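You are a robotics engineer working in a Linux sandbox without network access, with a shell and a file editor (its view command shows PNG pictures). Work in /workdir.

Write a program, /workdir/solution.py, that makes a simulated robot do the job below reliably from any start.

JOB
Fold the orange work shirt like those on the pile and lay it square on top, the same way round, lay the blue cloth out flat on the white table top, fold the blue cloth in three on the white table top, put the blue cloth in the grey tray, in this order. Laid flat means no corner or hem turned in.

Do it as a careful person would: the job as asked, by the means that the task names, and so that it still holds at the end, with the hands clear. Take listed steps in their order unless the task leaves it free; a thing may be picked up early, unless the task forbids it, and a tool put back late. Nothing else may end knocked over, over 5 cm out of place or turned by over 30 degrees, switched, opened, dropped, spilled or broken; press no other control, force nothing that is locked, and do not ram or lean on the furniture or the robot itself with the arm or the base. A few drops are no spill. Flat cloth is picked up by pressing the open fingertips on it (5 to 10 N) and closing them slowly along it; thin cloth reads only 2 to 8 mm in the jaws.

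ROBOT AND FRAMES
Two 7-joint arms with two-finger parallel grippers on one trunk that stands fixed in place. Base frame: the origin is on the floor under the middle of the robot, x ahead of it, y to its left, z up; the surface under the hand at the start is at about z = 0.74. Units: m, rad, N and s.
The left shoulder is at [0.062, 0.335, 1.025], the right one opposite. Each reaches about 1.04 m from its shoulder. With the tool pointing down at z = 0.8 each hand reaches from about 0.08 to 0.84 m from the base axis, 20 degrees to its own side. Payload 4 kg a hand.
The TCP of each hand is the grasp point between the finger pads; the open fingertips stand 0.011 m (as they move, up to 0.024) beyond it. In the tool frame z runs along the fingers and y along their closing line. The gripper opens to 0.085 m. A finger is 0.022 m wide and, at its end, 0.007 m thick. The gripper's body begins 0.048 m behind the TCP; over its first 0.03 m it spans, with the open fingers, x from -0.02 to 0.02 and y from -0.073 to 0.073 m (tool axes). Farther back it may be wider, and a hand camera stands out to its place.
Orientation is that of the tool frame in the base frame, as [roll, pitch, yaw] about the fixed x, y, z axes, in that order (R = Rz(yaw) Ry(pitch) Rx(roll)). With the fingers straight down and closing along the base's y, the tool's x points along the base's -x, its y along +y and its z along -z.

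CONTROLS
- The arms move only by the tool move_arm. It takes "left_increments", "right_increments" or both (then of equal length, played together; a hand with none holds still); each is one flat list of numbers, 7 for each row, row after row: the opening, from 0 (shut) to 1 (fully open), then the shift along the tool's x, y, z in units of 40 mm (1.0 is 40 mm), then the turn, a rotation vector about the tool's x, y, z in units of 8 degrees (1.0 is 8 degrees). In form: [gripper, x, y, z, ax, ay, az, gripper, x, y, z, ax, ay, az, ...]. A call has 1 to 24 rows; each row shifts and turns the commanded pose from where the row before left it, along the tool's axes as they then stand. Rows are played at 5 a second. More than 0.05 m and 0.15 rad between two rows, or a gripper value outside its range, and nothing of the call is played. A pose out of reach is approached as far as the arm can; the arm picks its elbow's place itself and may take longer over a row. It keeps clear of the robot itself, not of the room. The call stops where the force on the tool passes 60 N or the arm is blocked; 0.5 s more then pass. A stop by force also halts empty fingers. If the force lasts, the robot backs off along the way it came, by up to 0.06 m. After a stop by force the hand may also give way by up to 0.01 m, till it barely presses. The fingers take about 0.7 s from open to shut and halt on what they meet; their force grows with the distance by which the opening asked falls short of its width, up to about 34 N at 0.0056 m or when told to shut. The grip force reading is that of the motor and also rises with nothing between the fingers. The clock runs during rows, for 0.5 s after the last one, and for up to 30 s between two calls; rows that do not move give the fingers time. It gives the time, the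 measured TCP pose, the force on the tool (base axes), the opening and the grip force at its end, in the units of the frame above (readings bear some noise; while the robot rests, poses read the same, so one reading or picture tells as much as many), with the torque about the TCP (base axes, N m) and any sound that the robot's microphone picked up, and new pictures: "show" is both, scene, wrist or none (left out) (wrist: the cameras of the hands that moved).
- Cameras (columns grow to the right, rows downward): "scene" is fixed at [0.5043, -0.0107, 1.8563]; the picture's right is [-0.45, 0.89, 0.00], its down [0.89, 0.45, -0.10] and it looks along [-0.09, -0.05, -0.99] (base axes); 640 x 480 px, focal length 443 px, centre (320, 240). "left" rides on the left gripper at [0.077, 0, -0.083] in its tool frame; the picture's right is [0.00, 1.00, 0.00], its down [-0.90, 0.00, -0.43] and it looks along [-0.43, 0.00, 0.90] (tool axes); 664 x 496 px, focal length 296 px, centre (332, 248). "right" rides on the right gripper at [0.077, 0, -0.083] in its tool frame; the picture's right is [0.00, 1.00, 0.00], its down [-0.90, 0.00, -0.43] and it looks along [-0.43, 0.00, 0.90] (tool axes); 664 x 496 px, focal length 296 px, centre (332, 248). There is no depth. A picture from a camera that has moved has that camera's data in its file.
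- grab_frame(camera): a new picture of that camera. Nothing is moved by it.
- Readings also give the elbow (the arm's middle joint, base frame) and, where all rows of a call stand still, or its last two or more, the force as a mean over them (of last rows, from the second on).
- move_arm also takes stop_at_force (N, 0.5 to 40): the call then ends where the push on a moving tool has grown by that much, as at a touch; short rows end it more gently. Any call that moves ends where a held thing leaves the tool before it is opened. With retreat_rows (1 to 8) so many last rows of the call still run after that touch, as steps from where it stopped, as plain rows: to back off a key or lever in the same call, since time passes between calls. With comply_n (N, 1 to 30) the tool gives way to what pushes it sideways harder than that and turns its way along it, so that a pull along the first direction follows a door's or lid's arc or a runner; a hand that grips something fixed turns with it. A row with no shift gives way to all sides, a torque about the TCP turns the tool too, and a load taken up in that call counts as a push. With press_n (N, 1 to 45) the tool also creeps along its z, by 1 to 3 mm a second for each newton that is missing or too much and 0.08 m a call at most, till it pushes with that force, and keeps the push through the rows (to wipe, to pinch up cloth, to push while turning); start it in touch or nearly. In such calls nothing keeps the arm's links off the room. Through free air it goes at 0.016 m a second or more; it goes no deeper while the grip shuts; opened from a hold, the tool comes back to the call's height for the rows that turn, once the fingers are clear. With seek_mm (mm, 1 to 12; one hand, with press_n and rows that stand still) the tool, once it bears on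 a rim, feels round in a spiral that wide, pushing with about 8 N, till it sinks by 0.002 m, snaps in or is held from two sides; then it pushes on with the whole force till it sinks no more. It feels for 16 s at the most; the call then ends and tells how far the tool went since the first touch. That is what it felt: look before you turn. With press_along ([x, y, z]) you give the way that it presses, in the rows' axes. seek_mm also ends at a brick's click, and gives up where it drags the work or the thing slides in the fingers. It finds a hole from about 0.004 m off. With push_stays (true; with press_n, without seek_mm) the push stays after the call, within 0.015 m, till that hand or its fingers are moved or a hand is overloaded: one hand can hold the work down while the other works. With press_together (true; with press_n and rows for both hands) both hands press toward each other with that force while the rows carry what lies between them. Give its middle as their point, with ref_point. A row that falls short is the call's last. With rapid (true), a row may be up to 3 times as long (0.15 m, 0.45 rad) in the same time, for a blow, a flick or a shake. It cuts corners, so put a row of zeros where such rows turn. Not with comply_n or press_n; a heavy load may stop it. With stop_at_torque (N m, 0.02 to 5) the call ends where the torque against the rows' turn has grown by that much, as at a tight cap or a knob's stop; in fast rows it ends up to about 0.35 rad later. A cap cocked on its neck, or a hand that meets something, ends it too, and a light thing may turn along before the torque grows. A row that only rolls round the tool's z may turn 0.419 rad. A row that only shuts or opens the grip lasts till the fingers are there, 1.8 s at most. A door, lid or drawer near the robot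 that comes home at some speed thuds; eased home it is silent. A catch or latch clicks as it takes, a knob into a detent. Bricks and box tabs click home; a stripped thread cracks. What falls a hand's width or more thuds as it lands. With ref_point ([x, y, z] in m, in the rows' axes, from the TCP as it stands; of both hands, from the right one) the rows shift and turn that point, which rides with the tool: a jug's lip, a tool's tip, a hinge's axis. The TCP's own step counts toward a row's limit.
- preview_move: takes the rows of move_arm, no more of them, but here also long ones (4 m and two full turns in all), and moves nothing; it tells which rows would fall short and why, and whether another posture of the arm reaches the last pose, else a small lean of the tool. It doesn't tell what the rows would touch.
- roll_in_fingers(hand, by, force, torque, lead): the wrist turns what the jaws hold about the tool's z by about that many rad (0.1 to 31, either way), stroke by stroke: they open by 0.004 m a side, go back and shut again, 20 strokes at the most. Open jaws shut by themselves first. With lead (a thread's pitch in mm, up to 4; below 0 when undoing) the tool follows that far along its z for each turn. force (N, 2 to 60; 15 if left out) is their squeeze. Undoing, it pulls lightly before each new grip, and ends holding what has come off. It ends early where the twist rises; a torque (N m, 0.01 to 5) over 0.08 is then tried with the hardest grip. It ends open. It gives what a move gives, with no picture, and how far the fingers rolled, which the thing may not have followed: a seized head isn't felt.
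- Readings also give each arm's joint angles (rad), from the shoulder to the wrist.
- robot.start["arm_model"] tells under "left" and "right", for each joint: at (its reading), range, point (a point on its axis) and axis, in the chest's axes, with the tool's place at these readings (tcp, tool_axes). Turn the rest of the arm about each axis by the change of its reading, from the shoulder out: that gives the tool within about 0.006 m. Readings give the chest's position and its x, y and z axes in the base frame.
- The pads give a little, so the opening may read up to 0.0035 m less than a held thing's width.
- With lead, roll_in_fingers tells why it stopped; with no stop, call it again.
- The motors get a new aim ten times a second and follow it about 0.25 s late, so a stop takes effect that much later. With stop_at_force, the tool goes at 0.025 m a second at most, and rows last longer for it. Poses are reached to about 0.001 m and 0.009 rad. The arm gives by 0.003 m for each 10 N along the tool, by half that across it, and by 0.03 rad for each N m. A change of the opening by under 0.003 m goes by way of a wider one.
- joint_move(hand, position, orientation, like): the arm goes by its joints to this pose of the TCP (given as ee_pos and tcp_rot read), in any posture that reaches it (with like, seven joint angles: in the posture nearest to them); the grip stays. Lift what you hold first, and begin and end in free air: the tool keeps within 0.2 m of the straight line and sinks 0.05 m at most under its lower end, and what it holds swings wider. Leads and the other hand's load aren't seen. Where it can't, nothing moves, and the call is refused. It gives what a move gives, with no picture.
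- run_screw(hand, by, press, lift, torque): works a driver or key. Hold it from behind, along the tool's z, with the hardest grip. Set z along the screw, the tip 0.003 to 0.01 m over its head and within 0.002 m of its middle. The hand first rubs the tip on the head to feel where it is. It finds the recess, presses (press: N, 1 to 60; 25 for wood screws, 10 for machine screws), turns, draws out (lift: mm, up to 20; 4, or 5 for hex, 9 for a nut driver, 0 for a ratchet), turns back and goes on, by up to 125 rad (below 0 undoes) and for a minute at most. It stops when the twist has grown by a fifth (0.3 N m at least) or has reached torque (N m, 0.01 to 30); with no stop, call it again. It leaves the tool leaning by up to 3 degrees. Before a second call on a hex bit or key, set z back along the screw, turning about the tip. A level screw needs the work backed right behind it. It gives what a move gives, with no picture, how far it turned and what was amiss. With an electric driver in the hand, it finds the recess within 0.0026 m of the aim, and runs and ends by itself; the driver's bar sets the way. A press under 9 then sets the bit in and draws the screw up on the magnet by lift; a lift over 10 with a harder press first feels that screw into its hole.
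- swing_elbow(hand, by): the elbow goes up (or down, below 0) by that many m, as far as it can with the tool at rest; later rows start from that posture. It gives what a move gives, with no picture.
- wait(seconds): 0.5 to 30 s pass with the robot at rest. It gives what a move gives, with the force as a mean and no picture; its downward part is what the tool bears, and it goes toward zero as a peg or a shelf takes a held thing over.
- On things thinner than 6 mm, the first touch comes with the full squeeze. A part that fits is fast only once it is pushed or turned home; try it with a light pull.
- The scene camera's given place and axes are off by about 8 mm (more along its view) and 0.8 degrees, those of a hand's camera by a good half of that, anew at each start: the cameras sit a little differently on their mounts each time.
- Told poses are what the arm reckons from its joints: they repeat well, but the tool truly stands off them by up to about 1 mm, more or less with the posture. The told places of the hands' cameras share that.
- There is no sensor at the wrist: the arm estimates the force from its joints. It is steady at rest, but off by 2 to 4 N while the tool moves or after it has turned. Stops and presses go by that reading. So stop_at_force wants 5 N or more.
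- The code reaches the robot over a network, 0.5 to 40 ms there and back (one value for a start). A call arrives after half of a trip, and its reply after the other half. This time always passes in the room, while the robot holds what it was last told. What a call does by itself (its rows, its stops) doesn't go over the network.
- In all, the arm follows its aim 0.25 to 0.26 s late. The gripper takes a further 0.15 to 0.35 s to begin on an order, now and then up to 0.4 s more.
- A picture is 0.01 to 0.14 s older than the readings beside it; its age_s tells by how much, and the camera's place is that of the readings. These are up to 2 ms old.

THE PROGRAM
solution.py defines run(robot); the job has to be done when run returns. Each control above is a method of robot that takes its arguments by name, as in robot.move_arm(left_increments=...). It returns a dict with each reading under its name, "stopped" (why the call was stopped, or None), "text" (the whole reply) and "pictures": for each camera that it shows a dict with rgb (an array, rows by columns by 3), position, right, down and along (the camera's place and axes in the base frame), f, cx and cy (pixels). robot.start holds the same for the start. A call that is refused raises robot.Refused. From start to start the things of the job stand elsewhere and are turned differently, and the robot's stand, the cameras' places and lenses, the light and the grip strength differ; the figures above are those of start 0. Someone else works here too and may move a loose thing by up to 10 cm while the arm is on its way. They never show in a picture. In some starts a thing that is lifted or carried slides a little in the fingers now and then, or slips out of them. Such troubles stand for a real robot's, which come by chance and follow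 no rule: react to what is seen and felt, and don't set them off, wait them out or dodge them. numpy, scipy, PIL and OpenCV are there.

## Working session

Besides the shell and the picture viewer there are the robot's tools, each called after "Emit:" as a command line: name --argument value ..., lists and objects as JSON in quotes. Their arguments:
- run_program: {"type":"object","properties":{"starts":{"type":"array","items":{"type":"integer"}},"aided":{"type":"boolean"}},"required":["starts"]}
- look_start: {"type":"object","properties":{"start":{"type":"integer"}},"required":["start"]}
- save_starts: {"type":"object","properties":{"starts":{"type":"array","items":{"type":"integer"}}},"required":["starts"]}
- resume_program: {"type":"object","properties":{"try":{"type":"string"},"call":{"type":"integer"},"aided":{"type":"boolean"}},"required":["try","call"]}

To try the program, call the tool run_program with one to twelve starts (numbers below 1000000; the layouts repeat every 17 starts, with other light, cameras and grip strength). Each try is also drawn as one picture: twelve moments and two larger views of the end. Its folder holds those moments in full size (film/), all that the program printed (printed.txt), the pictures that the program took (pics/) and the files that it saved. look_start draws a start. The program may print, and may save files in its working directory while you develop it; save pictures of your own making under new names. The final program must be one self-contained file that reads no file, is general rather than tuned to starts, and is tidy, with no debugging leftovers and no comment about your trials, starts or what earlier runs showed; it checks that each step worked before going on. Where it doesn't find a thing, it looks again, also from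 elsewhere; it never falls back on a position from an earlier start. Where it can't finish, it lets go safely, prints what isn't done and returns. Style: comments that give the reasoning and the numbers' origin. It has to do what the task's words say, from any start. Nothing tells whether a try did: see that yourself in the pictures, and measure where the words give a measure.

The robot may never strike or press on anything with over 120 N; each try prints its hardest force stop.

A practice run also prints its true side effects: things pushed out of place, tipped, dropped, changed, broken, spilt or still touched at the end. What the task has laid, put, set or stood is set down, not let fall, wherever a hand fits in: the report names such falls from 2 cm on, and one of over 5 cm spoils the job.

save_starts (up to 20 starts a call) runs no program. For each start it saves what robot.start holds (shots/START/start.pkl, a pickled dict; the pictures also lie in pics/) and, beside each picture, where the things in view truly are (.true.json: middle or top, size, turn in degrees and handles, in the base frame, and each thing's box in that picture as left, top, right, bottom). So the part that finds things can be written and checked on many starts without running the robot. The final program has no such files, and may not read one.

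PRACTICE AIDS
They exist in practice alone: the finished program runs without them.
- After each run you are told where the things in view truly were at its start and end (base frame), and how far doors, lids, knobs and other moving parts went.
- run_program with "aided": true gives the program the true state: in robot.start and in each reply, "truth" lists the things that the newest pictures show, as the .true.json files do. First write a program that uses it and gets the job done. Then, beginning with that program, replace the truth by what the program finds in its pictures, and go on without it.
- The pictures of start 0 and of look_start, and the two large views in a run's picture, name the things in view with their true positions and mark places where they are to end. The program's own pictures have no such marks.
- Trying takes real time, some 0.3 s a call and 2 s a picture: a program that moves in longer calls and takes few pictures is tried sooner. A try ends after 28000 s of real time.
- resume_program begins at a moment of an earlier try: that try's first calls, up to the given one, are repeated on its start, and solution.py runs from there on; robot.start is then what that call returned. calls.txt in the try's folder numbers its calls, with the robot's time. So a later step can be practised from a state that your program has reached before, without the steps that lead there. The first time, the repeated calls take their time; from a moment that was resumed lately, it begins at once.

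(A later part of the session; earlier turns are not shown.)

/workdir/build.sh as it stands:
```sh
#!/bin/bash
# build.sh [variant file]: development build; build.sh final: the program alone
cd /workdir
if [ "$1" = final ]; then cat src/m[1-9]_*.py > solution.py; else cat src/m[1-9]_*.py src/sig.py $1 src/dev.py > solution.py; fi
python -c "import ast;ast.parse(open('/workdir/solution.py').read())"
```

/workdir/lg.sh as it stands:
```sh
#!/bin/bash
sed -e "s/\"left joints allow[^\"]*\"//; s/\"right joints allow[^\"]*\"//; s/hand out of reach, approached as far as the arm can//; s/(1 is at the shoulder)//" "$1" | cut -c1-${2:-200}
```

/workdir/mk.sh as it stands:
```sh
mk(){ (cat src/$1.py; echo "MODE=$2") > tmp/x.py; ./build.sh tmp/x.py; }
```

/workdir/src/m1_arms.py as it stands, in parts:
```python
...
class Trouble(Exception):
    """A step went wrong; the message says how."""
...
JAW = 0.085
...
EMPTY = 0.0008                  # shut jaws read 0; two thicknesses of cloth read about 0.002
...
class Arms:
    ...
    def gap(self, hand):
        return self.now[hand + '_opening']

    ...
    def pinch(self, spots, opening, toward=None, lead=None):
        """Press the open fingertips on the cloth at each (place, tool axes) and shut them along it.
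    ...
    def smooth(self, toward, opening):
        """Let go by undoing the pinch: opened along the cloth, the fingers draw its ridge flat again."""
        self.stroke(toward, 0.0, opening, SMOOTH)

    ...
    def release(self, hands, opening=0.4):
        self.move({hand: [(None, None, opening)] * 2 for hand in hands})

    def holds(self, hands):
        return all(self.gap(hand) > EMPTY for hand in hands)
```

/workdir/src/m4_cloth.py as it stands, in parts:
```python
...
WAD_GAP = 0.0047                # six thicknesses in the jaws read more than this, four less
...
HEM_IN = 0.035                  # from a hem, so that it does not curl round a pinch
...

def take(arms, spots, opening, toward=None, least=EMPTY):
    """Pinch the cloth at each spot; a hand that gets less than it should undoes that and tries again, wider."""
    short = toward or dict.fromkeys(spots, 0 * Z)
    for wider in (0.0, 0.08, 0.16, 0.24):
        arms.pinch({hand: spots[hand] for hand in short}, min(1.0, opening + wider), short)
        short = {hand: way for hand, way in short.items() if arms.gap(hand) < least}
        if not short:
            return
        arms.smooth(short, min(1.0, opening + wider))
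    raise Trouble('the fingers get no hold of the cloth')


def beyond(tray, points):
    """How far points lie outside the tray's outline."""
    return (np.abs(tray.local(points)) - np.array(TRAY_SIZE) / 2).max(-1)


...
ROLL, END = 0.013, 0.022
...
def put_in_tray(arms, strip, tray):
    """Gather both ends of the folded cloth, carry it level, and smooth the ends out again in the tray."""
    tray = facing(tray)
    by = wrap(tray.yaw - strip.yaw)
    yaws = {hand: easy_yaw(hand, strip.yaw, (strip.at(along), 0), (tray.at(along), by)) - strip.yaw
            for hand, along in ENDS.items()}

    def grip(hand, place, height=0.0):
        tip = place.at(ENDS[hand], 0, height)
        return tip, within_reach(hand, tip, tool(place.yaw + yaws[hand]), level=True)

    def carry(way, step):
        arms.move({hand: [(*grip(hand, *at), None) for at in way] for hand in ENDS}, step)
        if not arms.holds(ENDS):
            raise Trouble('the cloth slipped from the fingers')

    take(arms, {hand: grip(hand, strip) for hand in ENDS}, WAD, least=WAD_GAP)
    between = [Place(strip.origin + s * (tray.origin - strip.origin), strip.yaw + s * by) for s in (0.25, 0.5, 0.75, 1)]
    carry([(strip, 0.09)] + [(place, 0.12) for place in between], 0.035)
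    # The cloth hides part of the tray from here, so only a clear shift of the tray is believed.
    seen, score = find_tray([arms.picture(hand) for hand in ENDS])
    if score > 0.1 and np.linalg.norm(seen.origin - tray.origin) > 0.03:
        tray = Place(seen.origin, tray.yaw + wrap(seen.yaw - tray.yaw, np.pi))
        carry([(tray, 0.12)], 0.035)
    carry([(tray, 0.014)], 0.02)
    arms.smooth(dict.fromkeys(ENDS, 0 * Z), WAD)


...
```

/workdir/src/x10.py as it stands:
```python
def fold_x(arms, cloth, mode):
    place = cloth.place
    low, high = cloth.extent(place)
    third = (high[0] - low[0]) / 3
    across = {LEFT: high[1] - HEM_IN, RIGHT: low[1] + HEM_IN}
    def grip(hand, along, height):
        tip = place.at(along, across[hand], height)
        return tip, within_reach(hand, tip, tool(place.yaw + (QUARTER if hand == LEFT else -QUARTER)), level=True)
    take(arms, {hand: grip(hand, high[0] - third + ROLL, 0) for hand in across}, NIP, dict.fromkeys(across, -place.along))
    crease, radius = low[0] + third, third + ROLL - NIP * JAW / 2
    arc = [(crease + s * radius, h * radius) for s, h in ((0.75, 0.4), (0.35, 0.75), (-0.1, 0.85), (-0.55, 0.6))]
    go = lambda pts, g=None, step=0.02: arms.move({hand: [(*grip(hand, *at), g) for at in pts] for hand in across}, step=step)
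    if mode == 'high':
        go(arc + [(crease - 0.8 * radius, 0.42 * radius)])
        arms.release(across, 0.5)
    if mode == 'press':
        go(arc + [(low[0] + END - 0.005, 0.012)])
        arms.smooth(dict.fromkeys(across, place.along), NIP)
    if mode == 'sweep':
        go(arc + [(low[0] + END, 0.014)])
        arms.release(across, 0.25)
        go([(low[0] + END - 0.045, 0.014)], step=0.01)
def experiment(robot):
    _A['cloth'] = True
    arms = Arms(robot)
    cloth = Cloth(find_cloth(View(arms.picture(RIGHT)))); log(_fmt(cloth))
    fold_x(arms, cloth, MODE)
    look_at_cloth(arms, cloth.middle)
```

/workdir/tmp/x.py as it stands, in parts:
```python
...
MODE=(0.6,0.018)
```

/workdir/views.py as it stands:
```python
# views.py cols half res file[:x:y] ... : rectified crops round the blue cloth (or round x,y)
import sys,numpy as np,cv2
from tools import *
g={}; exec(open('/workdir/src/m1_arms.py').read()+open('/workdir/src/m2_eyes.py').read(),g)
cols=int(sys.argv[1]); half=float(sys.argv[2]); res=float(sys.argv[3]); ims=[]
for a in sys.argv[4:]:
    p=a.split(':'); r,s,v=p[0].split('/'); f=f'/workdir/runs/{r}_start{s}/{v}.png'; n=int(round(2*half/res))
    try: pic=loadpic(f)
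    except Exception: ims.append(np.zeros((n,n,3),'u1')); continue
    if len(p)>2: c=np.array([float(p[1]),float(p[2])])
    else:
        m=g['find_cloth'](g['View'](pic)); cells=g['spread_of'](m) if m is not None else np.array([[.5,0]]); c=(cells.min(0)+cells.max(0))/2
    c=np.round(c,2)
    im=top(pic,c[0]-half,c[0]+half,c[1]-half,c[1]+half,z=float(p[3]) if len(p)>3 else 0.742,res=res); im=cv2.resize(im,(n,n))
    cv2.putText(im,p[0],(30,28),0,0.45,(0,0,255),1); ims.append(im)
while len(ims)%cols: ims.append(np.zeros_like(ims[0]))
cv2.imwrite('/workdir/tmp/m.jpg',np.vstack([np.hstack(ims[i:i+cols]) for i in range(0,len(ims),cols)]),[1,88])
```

View /workdir/tmp/m.jpg

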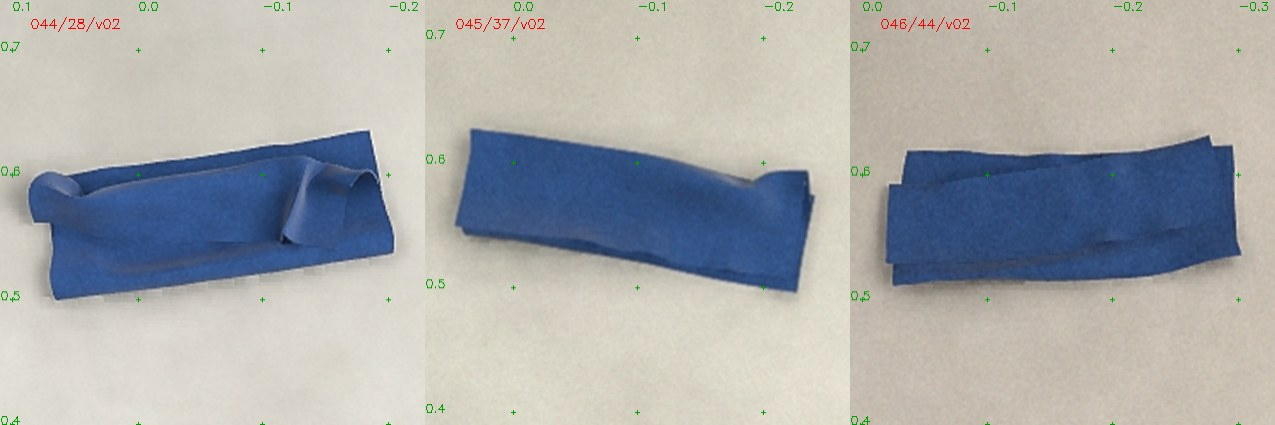

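```bash
cd /workdir; python - <<'E'
s=open('src/x10.py').read()
s=s.replace("""    if mode == 'sweep':""","""    if mode == 'iron':
        go(arc + [(low[0] + END - 0.005, 0.014)])
        arms.release(across, 0.3)
        go([(low[0] + END - 0.005, 0.05)])
        go([(low[0] + 0.05, 0.05), (low[0] + 0.05, 0.012)], 0.0)
        arms.smooth(dict.fromkeys(across, place.along), 0.7)
    if mode == 'sweep':""")
open('src/x10.py','w').write(s)
E
. mk.sh; mk x10 "'iron'"
```

```text
(no output)
```

Emit:
resume_program --try "032_start28" --call 22 --aided true

```text
start 28: the program ran to its end; ended at 87 s after 10 calls; force stops 0; side effects: none; picture: runs/047_start28/film.png
truly, at the start (base frame, m): orange work shirt middle [0.595, -0.25, 0.742], its own corners (two of the hem, then the upper outer ends) [[0.228, -0.001, 0.742], [0.228, -0.499, 0.742], [0.777, -0.612, 0.741], [0.777, 0.112, 0.741]], the middle of its top edge [0.909, -0.25, 0.742], 100% lying open; blue cloth middle [0.369, 0.157, 0.753], its own corners [[0.287, 0.232, 0.742], [0.334, 0.155, 0.741], [0.346, 0.034, 0.741], [0.502, 0.137, 0.741]], 43% lying open; white table top top [0.58, -0.25, 0.74], turned -90.0 degrees; wash tray top [0.754, 0.329, 0.744], turned 61.0 degrees
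truly, at the end (base frame, m): orange work shirt middle [0.786, -0.777, 0.769], its own corners (two of the hem, then the upper outer ends) [[0.747, -0.535, 0.749], [0.599, -0.603, 0.742], [0.782, -0.719, 0.741], [0.801, -0.705, 0.741]], the middle of its top edge [0.866, -0.766, 0.748], 22% lying open; blue cloth middle [0.388, -0.095, 0.745], its own corners [[0.442, -0.213, 0.752], [0.415, 0.015, 0.748], [0.308, 0.018, 0.741], [0.377, -0.237, 0.741]], 37% lying open; white table top top [0.58, -0.25, 0.74], turned -90.0 degrees; wash tray top [0.754, 0.329, 0.744], turned 61.0 degrees; grey tray middle [0.754, 0.329, 0.757], turned 61.0 degrees
```

Emit:
resume_program --try "032_start37" --call 25 --aided true

```text
start 37: the program ran to its end; ended at 95 s after 12 calls; force stops 0; side effects: none; picture: runs/048_start37/film.png
truly, at the start (base frame, m): orange work shirt middle [0.645, -0.3, 0.742], its own corners (two of the hem, then the upper outer ends) [[0.278, -0.051, 0.742], [0.278, -0.549, 0.742], [0.827, -0.662, 0.741], [0.827, 0.062, 0.741]], the middle of its top edge [0.959, -0.3, 0.742], 100% lying open; blue cloth middle [0.419, 0.107, 0.753], its own corners [[0.337, 0.182, 0.742], [0.384, 0.105, 0.741], [0.396, -0.016, 0.741], [0.552, 0.087, 0.741]], 43% lying open; white table top top [0.63, -0.3, 0.74], turned -90.0 degrees; wash tray top [0.714, 0.315, 0.744], turned 138.0 degrees; grey tray middle [0.714, 0.315, 0.757], turned 138.0 degrees
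truly, at the end (base frame, m): blue cloth middle [0.324, -0.065, 0.745], its own corners [[0.352, -0.2, 0.749], [0.359, 0.063, 0.753], [0.282, 0.065, 0.741], [0.284, -0.189, 0.741]], 35% lying open; white table top top [0.63, -0.3, 0.74], turned -90.0 degrees; wash tray top [0.714, 0.315, 0.744], turned 138.0 degrees; grey tray middle [0.714, 0.315, 0.757], turned 138.0 degrees
```

Emit:
resume_program --try "032_start44" --call 29 --aided true

```text
start 44: the program ran to its end; ended at 106 s after 10 calls; force stops 0; side effects: none; picture: runs/049_start44/film.png
truly, at the start (base frame, m): orange work shirt middle [0.595, -0.25, 0.742], its own corners (two of the hem, then the upper outer ends) [[0.228, -0.001, 0.742], [0.228, -0.499, 0.742], [0.777, -0.612, 0.741], [0.777, 0.112, 0.741]], the middle of its top edge [0.909, -0.25, 0.742], 100% lying open; blue cloth middle [0.368, 0.157, 0.754], its own corners [[0.287, 0.232, 0.742], [0.334, 0.155, 0.741], [0.346, 0.034, 0.741], [0.442, 0.134, 0.787]], 39% lying open; white table top top [0.58, -0.25, 0.74], turned -90.0 degrees; wash tray top [0.53, 0.23, 0.744], turned -90.0 degrees; grey tray middle [0.53, 0.23, 0.757], turned -90.0 degrees
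truly, at the end (base frame, m): orange work shirt middle [0.772, -0.798, 0.771], its own corners (two of the hem, then the upper outer ends) [[0.691, -0.556, 0.755], [0.686, -0.668, 0.742], [0.794, -0.83, 0.741], [0.802, -0.622, 0.745]], the middle of its top edge [0.856, -0.851, 0.744], 22% lying open; blue cloth middle [0.346, -0.165, 0.744], its own corners [[0.286, -0.04, 0.741], [0.337, -0.297, 0.741], [0.376, -0.306, 0.743], [0.379, -0.042, 0.75]], 37% lying open; white table top top [0.58, -0.25, 0.74], turned -90.0 degrees; wash tray top [0.537, 0.256, 0.744], turned -85.0 degrees; grey tray middle [0.537, 0.256, 0.757], turned -85.0 degrees
```

```bash
cd /workdir; for r in 047 048 049; do ./lg.sh runs/${r}_start*/log.txt | tail -n +3; done; python views.py 3 0.17 0.0008 047/28/v02 048/37/v02 049/44/v02
```

```text
  stroke 0.42>0.00 l[0.5, 0.019, 0.743] gap 1.6 r[0.541, -0.164, 0.743] gap 2.7 3.3s
  stroke 0.00>0.70 l[0.35, -0.014, 0.738] gap 60.5 r[0.393, -0.2, 0.739] gap 60.5 4.1s
  v02 r CLOTH own[[0.442,-0.213,0.752],[0.415,0.015,0.748],[0.308,0.018],[0.377,-0.237]] top0.766 open0.37 
[87s c10] look_at_cloth ([0.478, -0.082, 0.74]) -> Cloth(P(0.385,-0.100,12.1) sh 0.361 size 0.100 0.271 dent 0.008 miss 0.009 [2.0, 1.5, 1.0] False)
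real 64
  stroke 0.42>0.00 l[0.53, 0.004, 0.743] gap 4.8 r[0.498, -0.187, 0.743] gap 7.5 3.3s
  stroke 0.00>0.70 l[0.377, 0.027, 0.736] gap 62.1 r[0.348, -0.166, 0.739] gap 60.3 4.1s
  v02 r CLOTH own[[0.352,-0.2,0.749],[0.359,0.063,0.753],[0.282,0.065],[0.284,-0.189]] top0.766 open0.35 
  v03 r CLOTH own[[0.352,-0.2,0.749],[0.359,0.063,0.753],[0.282,0.065],[0.284,-0.189]] top0.766 open0.35 
[95s c12] look_at_cloth ([0.472, -0.085, 0.74]) -> Cloth(P(0.330,-0.063,-0.9) sh 0.346 size 0.277 0.092 dent 0.006 miss 0.008 [1.9, 2.5, 2.0, 0.9] False)
real 66
  stroke 0.42>0.00 l[0.505, -0.068, 0.743] gap 2.0 r[0.511, -0.262, 0.743] gap 7.2 3.4s
  stroke 0.00>0.70 l[0.352, -0.07, 0.739] gap 59.6 r[0.357, -0.264, 0.736] gap 62.8 4.1s
  v02 r CLOTH own[[0.286,-0.04],[0.337,-0.297],[0.376,-0.306],[0.379,-0.042,0.75]] top0.758 open0.37 
[106s c10] look_at_cloth ([0.465, -0.166, 0.74]) -> Cloth(P(0.346,-0.167,6.9) sh 0.384 size 0.107 0.287 dent 0.010 miss 0.016 [1.5, 1.7, 1.1] False)
real 53
```

View /workdir/tmp/m.jpg

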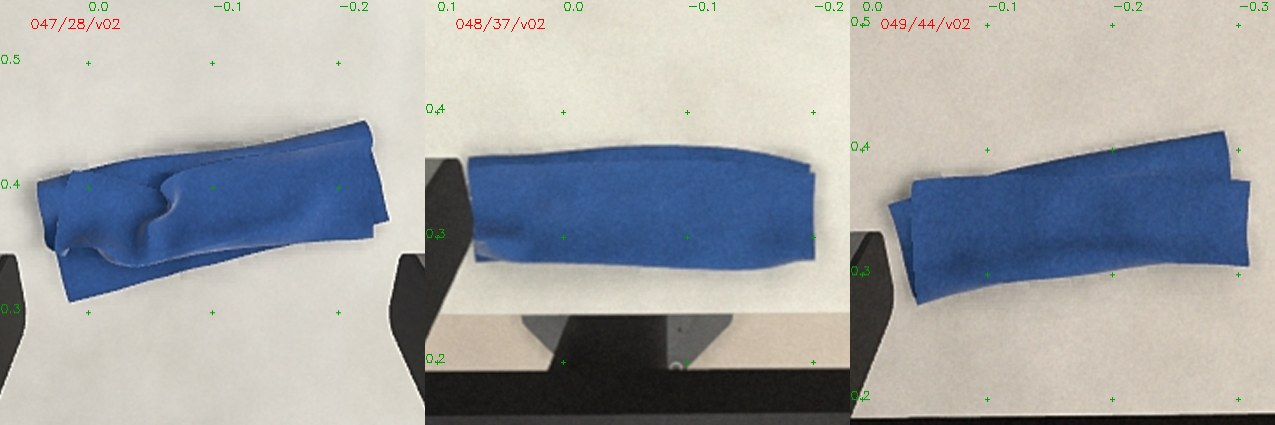

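```bash
cd /workdir; ls runs | tail -3; cat mk.sh; sed -n '/^def fold_in_three/,/^def as_strip/p' src/m4_cloth.py; grep -n "HALF_FOLD =\|FOLD_LINE =" src/m3_shirt.py
```

```text
047_start28
048_start37
049_start44
mk(){ (cat src/$1.py; echo "MODE=$2") > tmp/x.py; ./build.sh tmp/x.py; }
def fold_in_three(arms, cloth):
    """Pinch up the line a third in from the far hem and carry it to the near hem: the middle third turns
    over on the near one, and the far third comes to lie on top of both."""
    place = cloth.place
    low, high = cloth.extent(place)
    third = (high[0] - low[0]) / 3
    across = {LEFT: high[1] - HEM_IN, RIGHT: low[1] + HEM_IN}

    def grip(hand, along, height):
        tip = place.at(along, across[hand], height)
        return tip, within_reach(hand, tip, tool(place.yaw + (QUARTER if hand == LEFT else -QUARTER)), level=True)

    # Let go, the ridge falls over toward the near hem and adds ROLL to the top layer.
    take(arms, {hand: grip(hand, high[0] - third + ROLL, 0) for hand in across}, NIP, dict.fromkeys(across, -place.along))
    crease, radius = low[0] + third, third + ROLL - NIP * JAW / 2
    # The arc stays inside that radius, or the near third would be dragged along.
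    arc = [(crease + s * radius, h * radius) for s, h in ((0.75, 0.4), (0.35, 0.75), (-0.1, 0.85), (-0.55, 0.6))]
    arms.move({hand: [(*grip(hand, *at), None) for at in arc + [(low[0] + END, 0.014)]] for hand in across}, step=0.02)
    arms.release(across, 0.25)


ROLL, END = 0.013, 0.022


def as_strip(cloth):
10:HALF_FOLD = -0.037              # the cross fold lies this far below the landmark, as on the pile's shirts
156:FOLD_LINE = (0.008, 0.235)        # the side folds are held near the cross fold and just short of the hem
```

```bash
cd /workdir; python - <<'E'
s=open('src/x10.py').read()
s=s.replace("def fold_x(arms, cloth, mode):","def fold_x(arms, cloth, mode, HEM_IN):")
s=s.replace("fold_x(arms, cloth, MODE)","fold_x(arms, cloth, *MODE)")
open('src/x10.py','w').write(s)
s=open('src/m4_cloth.py').read()
a=s.index("def take("); b=s.index("def beyond")
s=s[:a]+'''def take(arms, spots, opening, toward=None, gaps=(EMPTY, JAW)):
    """Pinch the cloth at each spot. A hand whose jaws do not read between `gaps` undoes that and tries again."""
    amiss = toward or dict.fromkeys(spots, 0 * Z)
    for count, wider in enumerate((0.0, 0.06, -0.04, 0.12)):
        arms.pinch({hand: spots[hand] for hand in amiss}, min(1.0, opening + wider), amiss)
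        amiss = {hand: way for hand, way in amiss.items() if not gaps[0] < arms.gap(hand) < gaps[1]}
        if not amiss or count == 3 and arms.holds(spots):
            return
        arms.smooth(amiss, min(1.0, opening + wider))
    raise Trouble('the fingers get no hold of the cloth')


'''+s[b:]
s=s.replace("least=WAD_GAP","gaps=(WAD_GAP, JAW)")
open('src/m4_cloth.py','w').write(s)
s=open('src/x10.py').read()
s=s.replace("dict.fromkeys(across, -place.along))","dict.fromkeys(across, -place.along), (EMPTY, 0.0033))")
open('src/x10.py','w').write(s)
E
. ./mk.sh; mk x10 "('high',0.016)"
```

```text
(no output)
```

Emit:
resume_program --try "032_start28" --call 22 --aided true

```text
start 28: the program ran to its end; ended at 105 s after 16 calls; force stops 0; side effects: none; picture: runs/050_start28/film.png
truly, at the start (base frame, m): orange work shirt middle [0.595, -0.25, 0.742], its own corners (two of the hem, then the upper outer ends) [[0.228, -0.001, 0.742], [0.228, -0.499, 0.742], [0.777, -0.612, 0.741], [0.777, 0.112, 0.741]], the middle of its top edge [0.909, -0.25, 0.742], 100% lying open; blue cloth middle [0.369, 0.157, 0.753], its own corners [[0.287, 0.232, 0.742], [0.334, 0.155, 0.741], [0.346, 0.034, 0.741], [0.502, 0.137, 0.741]], 43% lying open; white table top top [0.58, -0.25, 0.74], turned -90.0 degrees; wash tray top [0.754, 0.329, 0.744], turned 61.0 degrees
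truly, at the end (base frame, m): orange work shirt middle [0.786, -0.777, 0.769], its own corners (two of the hem, then the upper outer ends) [[0.747, -0.535, 0.749], [0.599, -0.603, 0.742], [0.782, -0.719, 0.741], [0.801, -0.705, 0.741]], the middle of its top edge [0.866, -0.766, 0.748], 22% lying open; blue cloth middle [0.38, -0.095, 0.744], its own corners [[0.444, -0.217, 0.745], [0.372, 0.033, 0.746], [0.328, 0.034, 0.741], [0.374, -0.225, 0.741]], 39% lying open; white table top top [0.58, -0.25, 0.74], turned -90.0 degrees; wash tray top [0.754, 0.329, 0.744], turned 61.0 degrees; grey tray middle [0.754, 0.329, 0.757], turned 61.0 degrees
```

Emit:
resume_program --try "032_start37" --call 25 --aided true

```text
start 37: the program ran to its end; ended at 103 s after 13 calls; force stops 0; side effects: none; picture: runs/051_start37/film.png
truly, at the start (base frame, m): orange work shirt middle [0.645, -0.3, 0.742], its own corners (two of the hem, then the upper outer ends) [[0.278, -0.051, 0.742], [0.278, -0.549, 0.742], [0.827, -0.662, 0.741], [0.827, 0.062, 0.741]], the middle of its top edge [0.959, -0.3, 0.742], 100% lying open; blue cloth middle [0.419, 0.107, 0.753], its own corners [[0.337, 0.182, 0.742], [0.384, 0.105, 0.741], [0.396, -0.016, 0.741], [0.552, 0.087, 0.741]], 43% lying open; white table top top [0.63, -0.3, 0.74], turned -90.0 degrees; wash tray top [0.714, 0.315, 0.744], turned 138.0 degrees; grey tray middle [0.714, 0.315, 0.757], turned 138.0 degrees
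truly, at the end (base frame, m): blue cloth middle [0.378, -0.076, 0.745], its own corners [[0.368, -0.211, 0.745], [0.43, 0.015, 0.745], [0.35, 0.066, 0.741], [0.307, -0.19, 0.741]], 39% lying open; white table top top [0.63, -0.3, 0.74], turned -90.0 degrees; wash tray top [0.714, 0.315, 0.744], turned 138.0 degrees; grey tray middle [0.714, 0.315, 0.757], turned 138.0 degrees
```

```bash
cd /workdir; . ./mk.sh; mk x10 "('press',0.016)"
```

```text
(no output)
```

Emit:
resume_program --try "032_start28" --call 22 --aided true

```text
start 28: the program ran to its end; ended at 89 s after 10 calls; force stops 0; side effects: none; picture: runs/052_start28/film.png
truly, at the start (base frame, m): orange work shirt middle [0.595, -0.25, 0.742], its own corners (two of the hem, then the upper outer ends) [[0.228, -0.001, 0.742], [0.228, -0.499, 0.742], [0.777, -0.612, 0.741], [0.777, 0.112, 0.741]], the middle of its top edge [0.909, -0.25, 0.742], 100% lying open; blue cloth middle [0.369, 0.157, 0.753], its own corners [[0.287, 0.232, 0.742], [0.334, 0.155, 0.741], [0.346, 0.034, 0.741], [0.502, 0.137, 0.741]], 43% lying open; white table top top [0.58, -0.25, 0.74], turned -90.0 degrees; wash tray top [0.754, 0.329, 0.744], turned 61.0 degrees
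truly, at the end (base frame, m): orange work shirt middle [0.786, -0.777, 0.769], its own corners (two of the hem, then the upper outer ends) [[0.747, -0.535, 0.749], [0.599, -0.603, 0.742], [0.782, -0.719, 0.741], [0.801, -0.705, 0.741]], the middle of its top edge [0.866, -0.766, 0.748], 22% lying open; blue cloth middle [0.381, -0.094, 0.746], its own corners [[0.445, -0.214, 0.758], [0.393, 0.04, 0.745], [0.29, 0.013, 0.741], [0.373, -0.234, 0.741]], 38% lying open; white table top top [0.58, -0.25, 0.74], turned -90.0 degrees; wash tray top [0.754, 0.329, 0.744], turned 61.0 degrees; grey tray middle [0.754, 0.329, 0.757], turned 61.0 degrees
```

Emit:
resume_program --try "032_start37" --call 25 --aided true

```text
start 37: the program ran to its end; ended at 105 s after 13 calls; force stops 0; side effects: none; picture: runs/053_start37/film.png
truly, at the start (base frame, m): orange work shirt middle [0.645, -0.3, 0.742], its own corners (two of the hem, then the upper outer ends) [[0.278, -0.051, 0.742], [0.278, -0.549, 0.742], [0.827, -0.662, 0.741], [0.827, 0.062, 0.741]], the middle of its top edge [0.959, -0.3, 0.742], 100% lying open; blue cloth middle [0.419, 0.107, 0.753], its own corners [[0.337, 0.182, 0.742], [0.384, 0.105, 0.741], [0.396, -0.016, 0.741], [0.552, 0.087, 0.741]], 43% lying open; white table top top [0.63, -0.3, 0.74], turned -90.0 degrees; wash tray top [0.714, 0.315, 0.744], turned 138.0 degrees; grey tray middle [0.714, 0.315, 0.757], turned 138.0 degrees
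truly, at the end (base frame, m): blue cloth middle [0.374, -0.076, 0.742], its own corners [[0.378, -0.21, 0.745], [0.415, 0.048, 0.746], [0.342, 0.06, 0.741], [0.311, -0.2, 0.741]], 39% lying open; white table top top [0.63, -0.3, 0.74], turned -90.0 degrees; wash tray top [0.714, 0.315, 0.744], turned 138.0 degrees; grey tray middle [0.714, 0.315, 0.757], turned 138.0 degrees
```

```bash
cd /workdir; for r in 050 051 052 053; do ./lg.sh runs/${r}_start*/log.txt | tail -n +3; done; python views.py 4 0.16 0.0008 050/28/v02 051/37/v02 052/28/v02 053/37/v02
```

```text
  stroke 0.42>0.00 l[0.496, 0.038, 0.743] gap 3.5 r[0.546, -0.184, 0.743] gap 1.6 3.3s
  stroke 0.00>0.42 l[0.508, 0.041, 0.742] gap 36.5 3.4s
  stroke 0.48>0.00 l[0.492, 0.039, 0.743] gap 4.9 3.5s
  stroke 0.00>0.48 l[0.507, 0.043, 0.741] gap 41.6 3.5s
  stroke 0.38>0.00 l[0.495, 0.041, 0.744] gap 3.5 3.1s
  stroke 0.00>0.38 l[0.507, 0.043, 0.742] gap 32.7 3.1s
  stroke 0.54>0.00 l[0.489, 0.039, 0.743] gap 2.7 3.8s
  v02 r CLOTH own[[0.444,-0.217,0.745],[0.372,0.033,0.746],[0.328,0.034],[0.374,-0.225]] top0.763 open0.39 
[104s c16] look_at_cloth ([0.478, -0.082, 0.74]) -> Cloth(P(0.377,-0.099,15.4) sh 0.386 size 0.102 0.274 dent 0.004 miss 0.008 [1.5, 1.3, 2.7, 1.3] False)
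real 89
  stroke 0.42>0.00 l[0.533, 0.023, 0.743] gap 3.9 r[0.495, -0.206, 0.743] gap 2.1 3.3s
  stroke 0.00>0.42 l[0.545, 0.022, 0.741] gap 36.9 3.3s
  stroke 0.48>0.00 l[0.528, 0.026, 0.743] gap 6.9 3.5s
  stroke 0.00>0.48 l[0.544, 0.023, 0.741] gap 41.1 3.6s
  stroke 0.38>0.00 l[0.531, 0.025, 0.743] gap 1.5 3.1s
  v02 r CLOTH own[[0.368,-0.211,0.745],[0.43,0.015,0.745],[0.35,0.066],[0.307,-0.19]] top0.772 open0.39 
[103s c13] look_at_cloth ([0.472, -0.085, 0.74]) -> Cloth(P(0.379,-0.075,-9.0) sh 0.400 size 0.282 0.102 dent 0.006 miss 0.013 [1.1, 1.3, 1.4] False)
real 56
  stroke 0.42>0.00 l[0.496, 0.037, 0.743] gap 2.7 r[0.545, -0.184, 0.743] gap 4.1 3.3s
  stroke 0.00>0.42 r[0.56, -0.18, 0.742] gap 35.6 3.3s
  stroke 0.48>0.00 r[0.542, -0.186, 0.743] gap 2.7 3.6s
  stroke 0.00>0.42 l[0.321, 0.002, 0.743] gap 36.5 r[0.374, -0.224, 0.744] gap 35.9 3.3s
  v02 r CLOTH own[[0.445,-0.214,0.758],[0.393,0.04,0.745],[0.29,0.013],[0.373,-0.234]] top0.764 open0.38 
[89s c10] look_at_cloth ([0.478, -0.082, 0.74]) -> Cloth(P(0.379,-0.098,17.6) sh 0.371 size 0.106 0.277 dent 0.005 miss 0.011 [1.6, 2.3, 3.0, 1.4] False)
real 51
  stroke 0.42>0.00 l[0.533, 0.024, 0.743] gap 4.5 r[0.495, -0.206, 0.743] gap 8.1 3.3s
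  stroke 0.00>0.42 l[0.546, 0.022, 0.741] gap 36.3 r[0.51, -0.208, 0.741] gap 35.7 3.3s
  stroke 0.48>0.00 l[0.528, 0.026, 0.742] gap 2.4 r[0.495, -0.205, 0.743] gap 5.1 3.5s
  stroke 0.00>0.48 r[0.512, -0.208, 0.741] gap 41.1 3.5s
  stroke 0.38>0.00 r[0.498, -0.205, 0.743] gap 2.4 3.1s
  stroke 0.00>0.42 l[0.354, 0.049, 0.743] gap 36.3 r[0.323, -0.182, 0.743] gap 36.0 3.3s
  v02 r CLOTH own[[0.378,-0.21,0.745],[0.415,0.048,0.746],[0.342,0.06],[0.311,-0.2]] top0.753 open0.39 
[105s c13] look_at_cloth ([0.472, -0.085, 0.74]) -> Cloth(P(0.378,-0.073,-6.3) sh 0.402 size 0.276 0.101 dent 0.003 miss 0.006 [0.8, 1.5, 1.8, 2.0] False)
real 63
```

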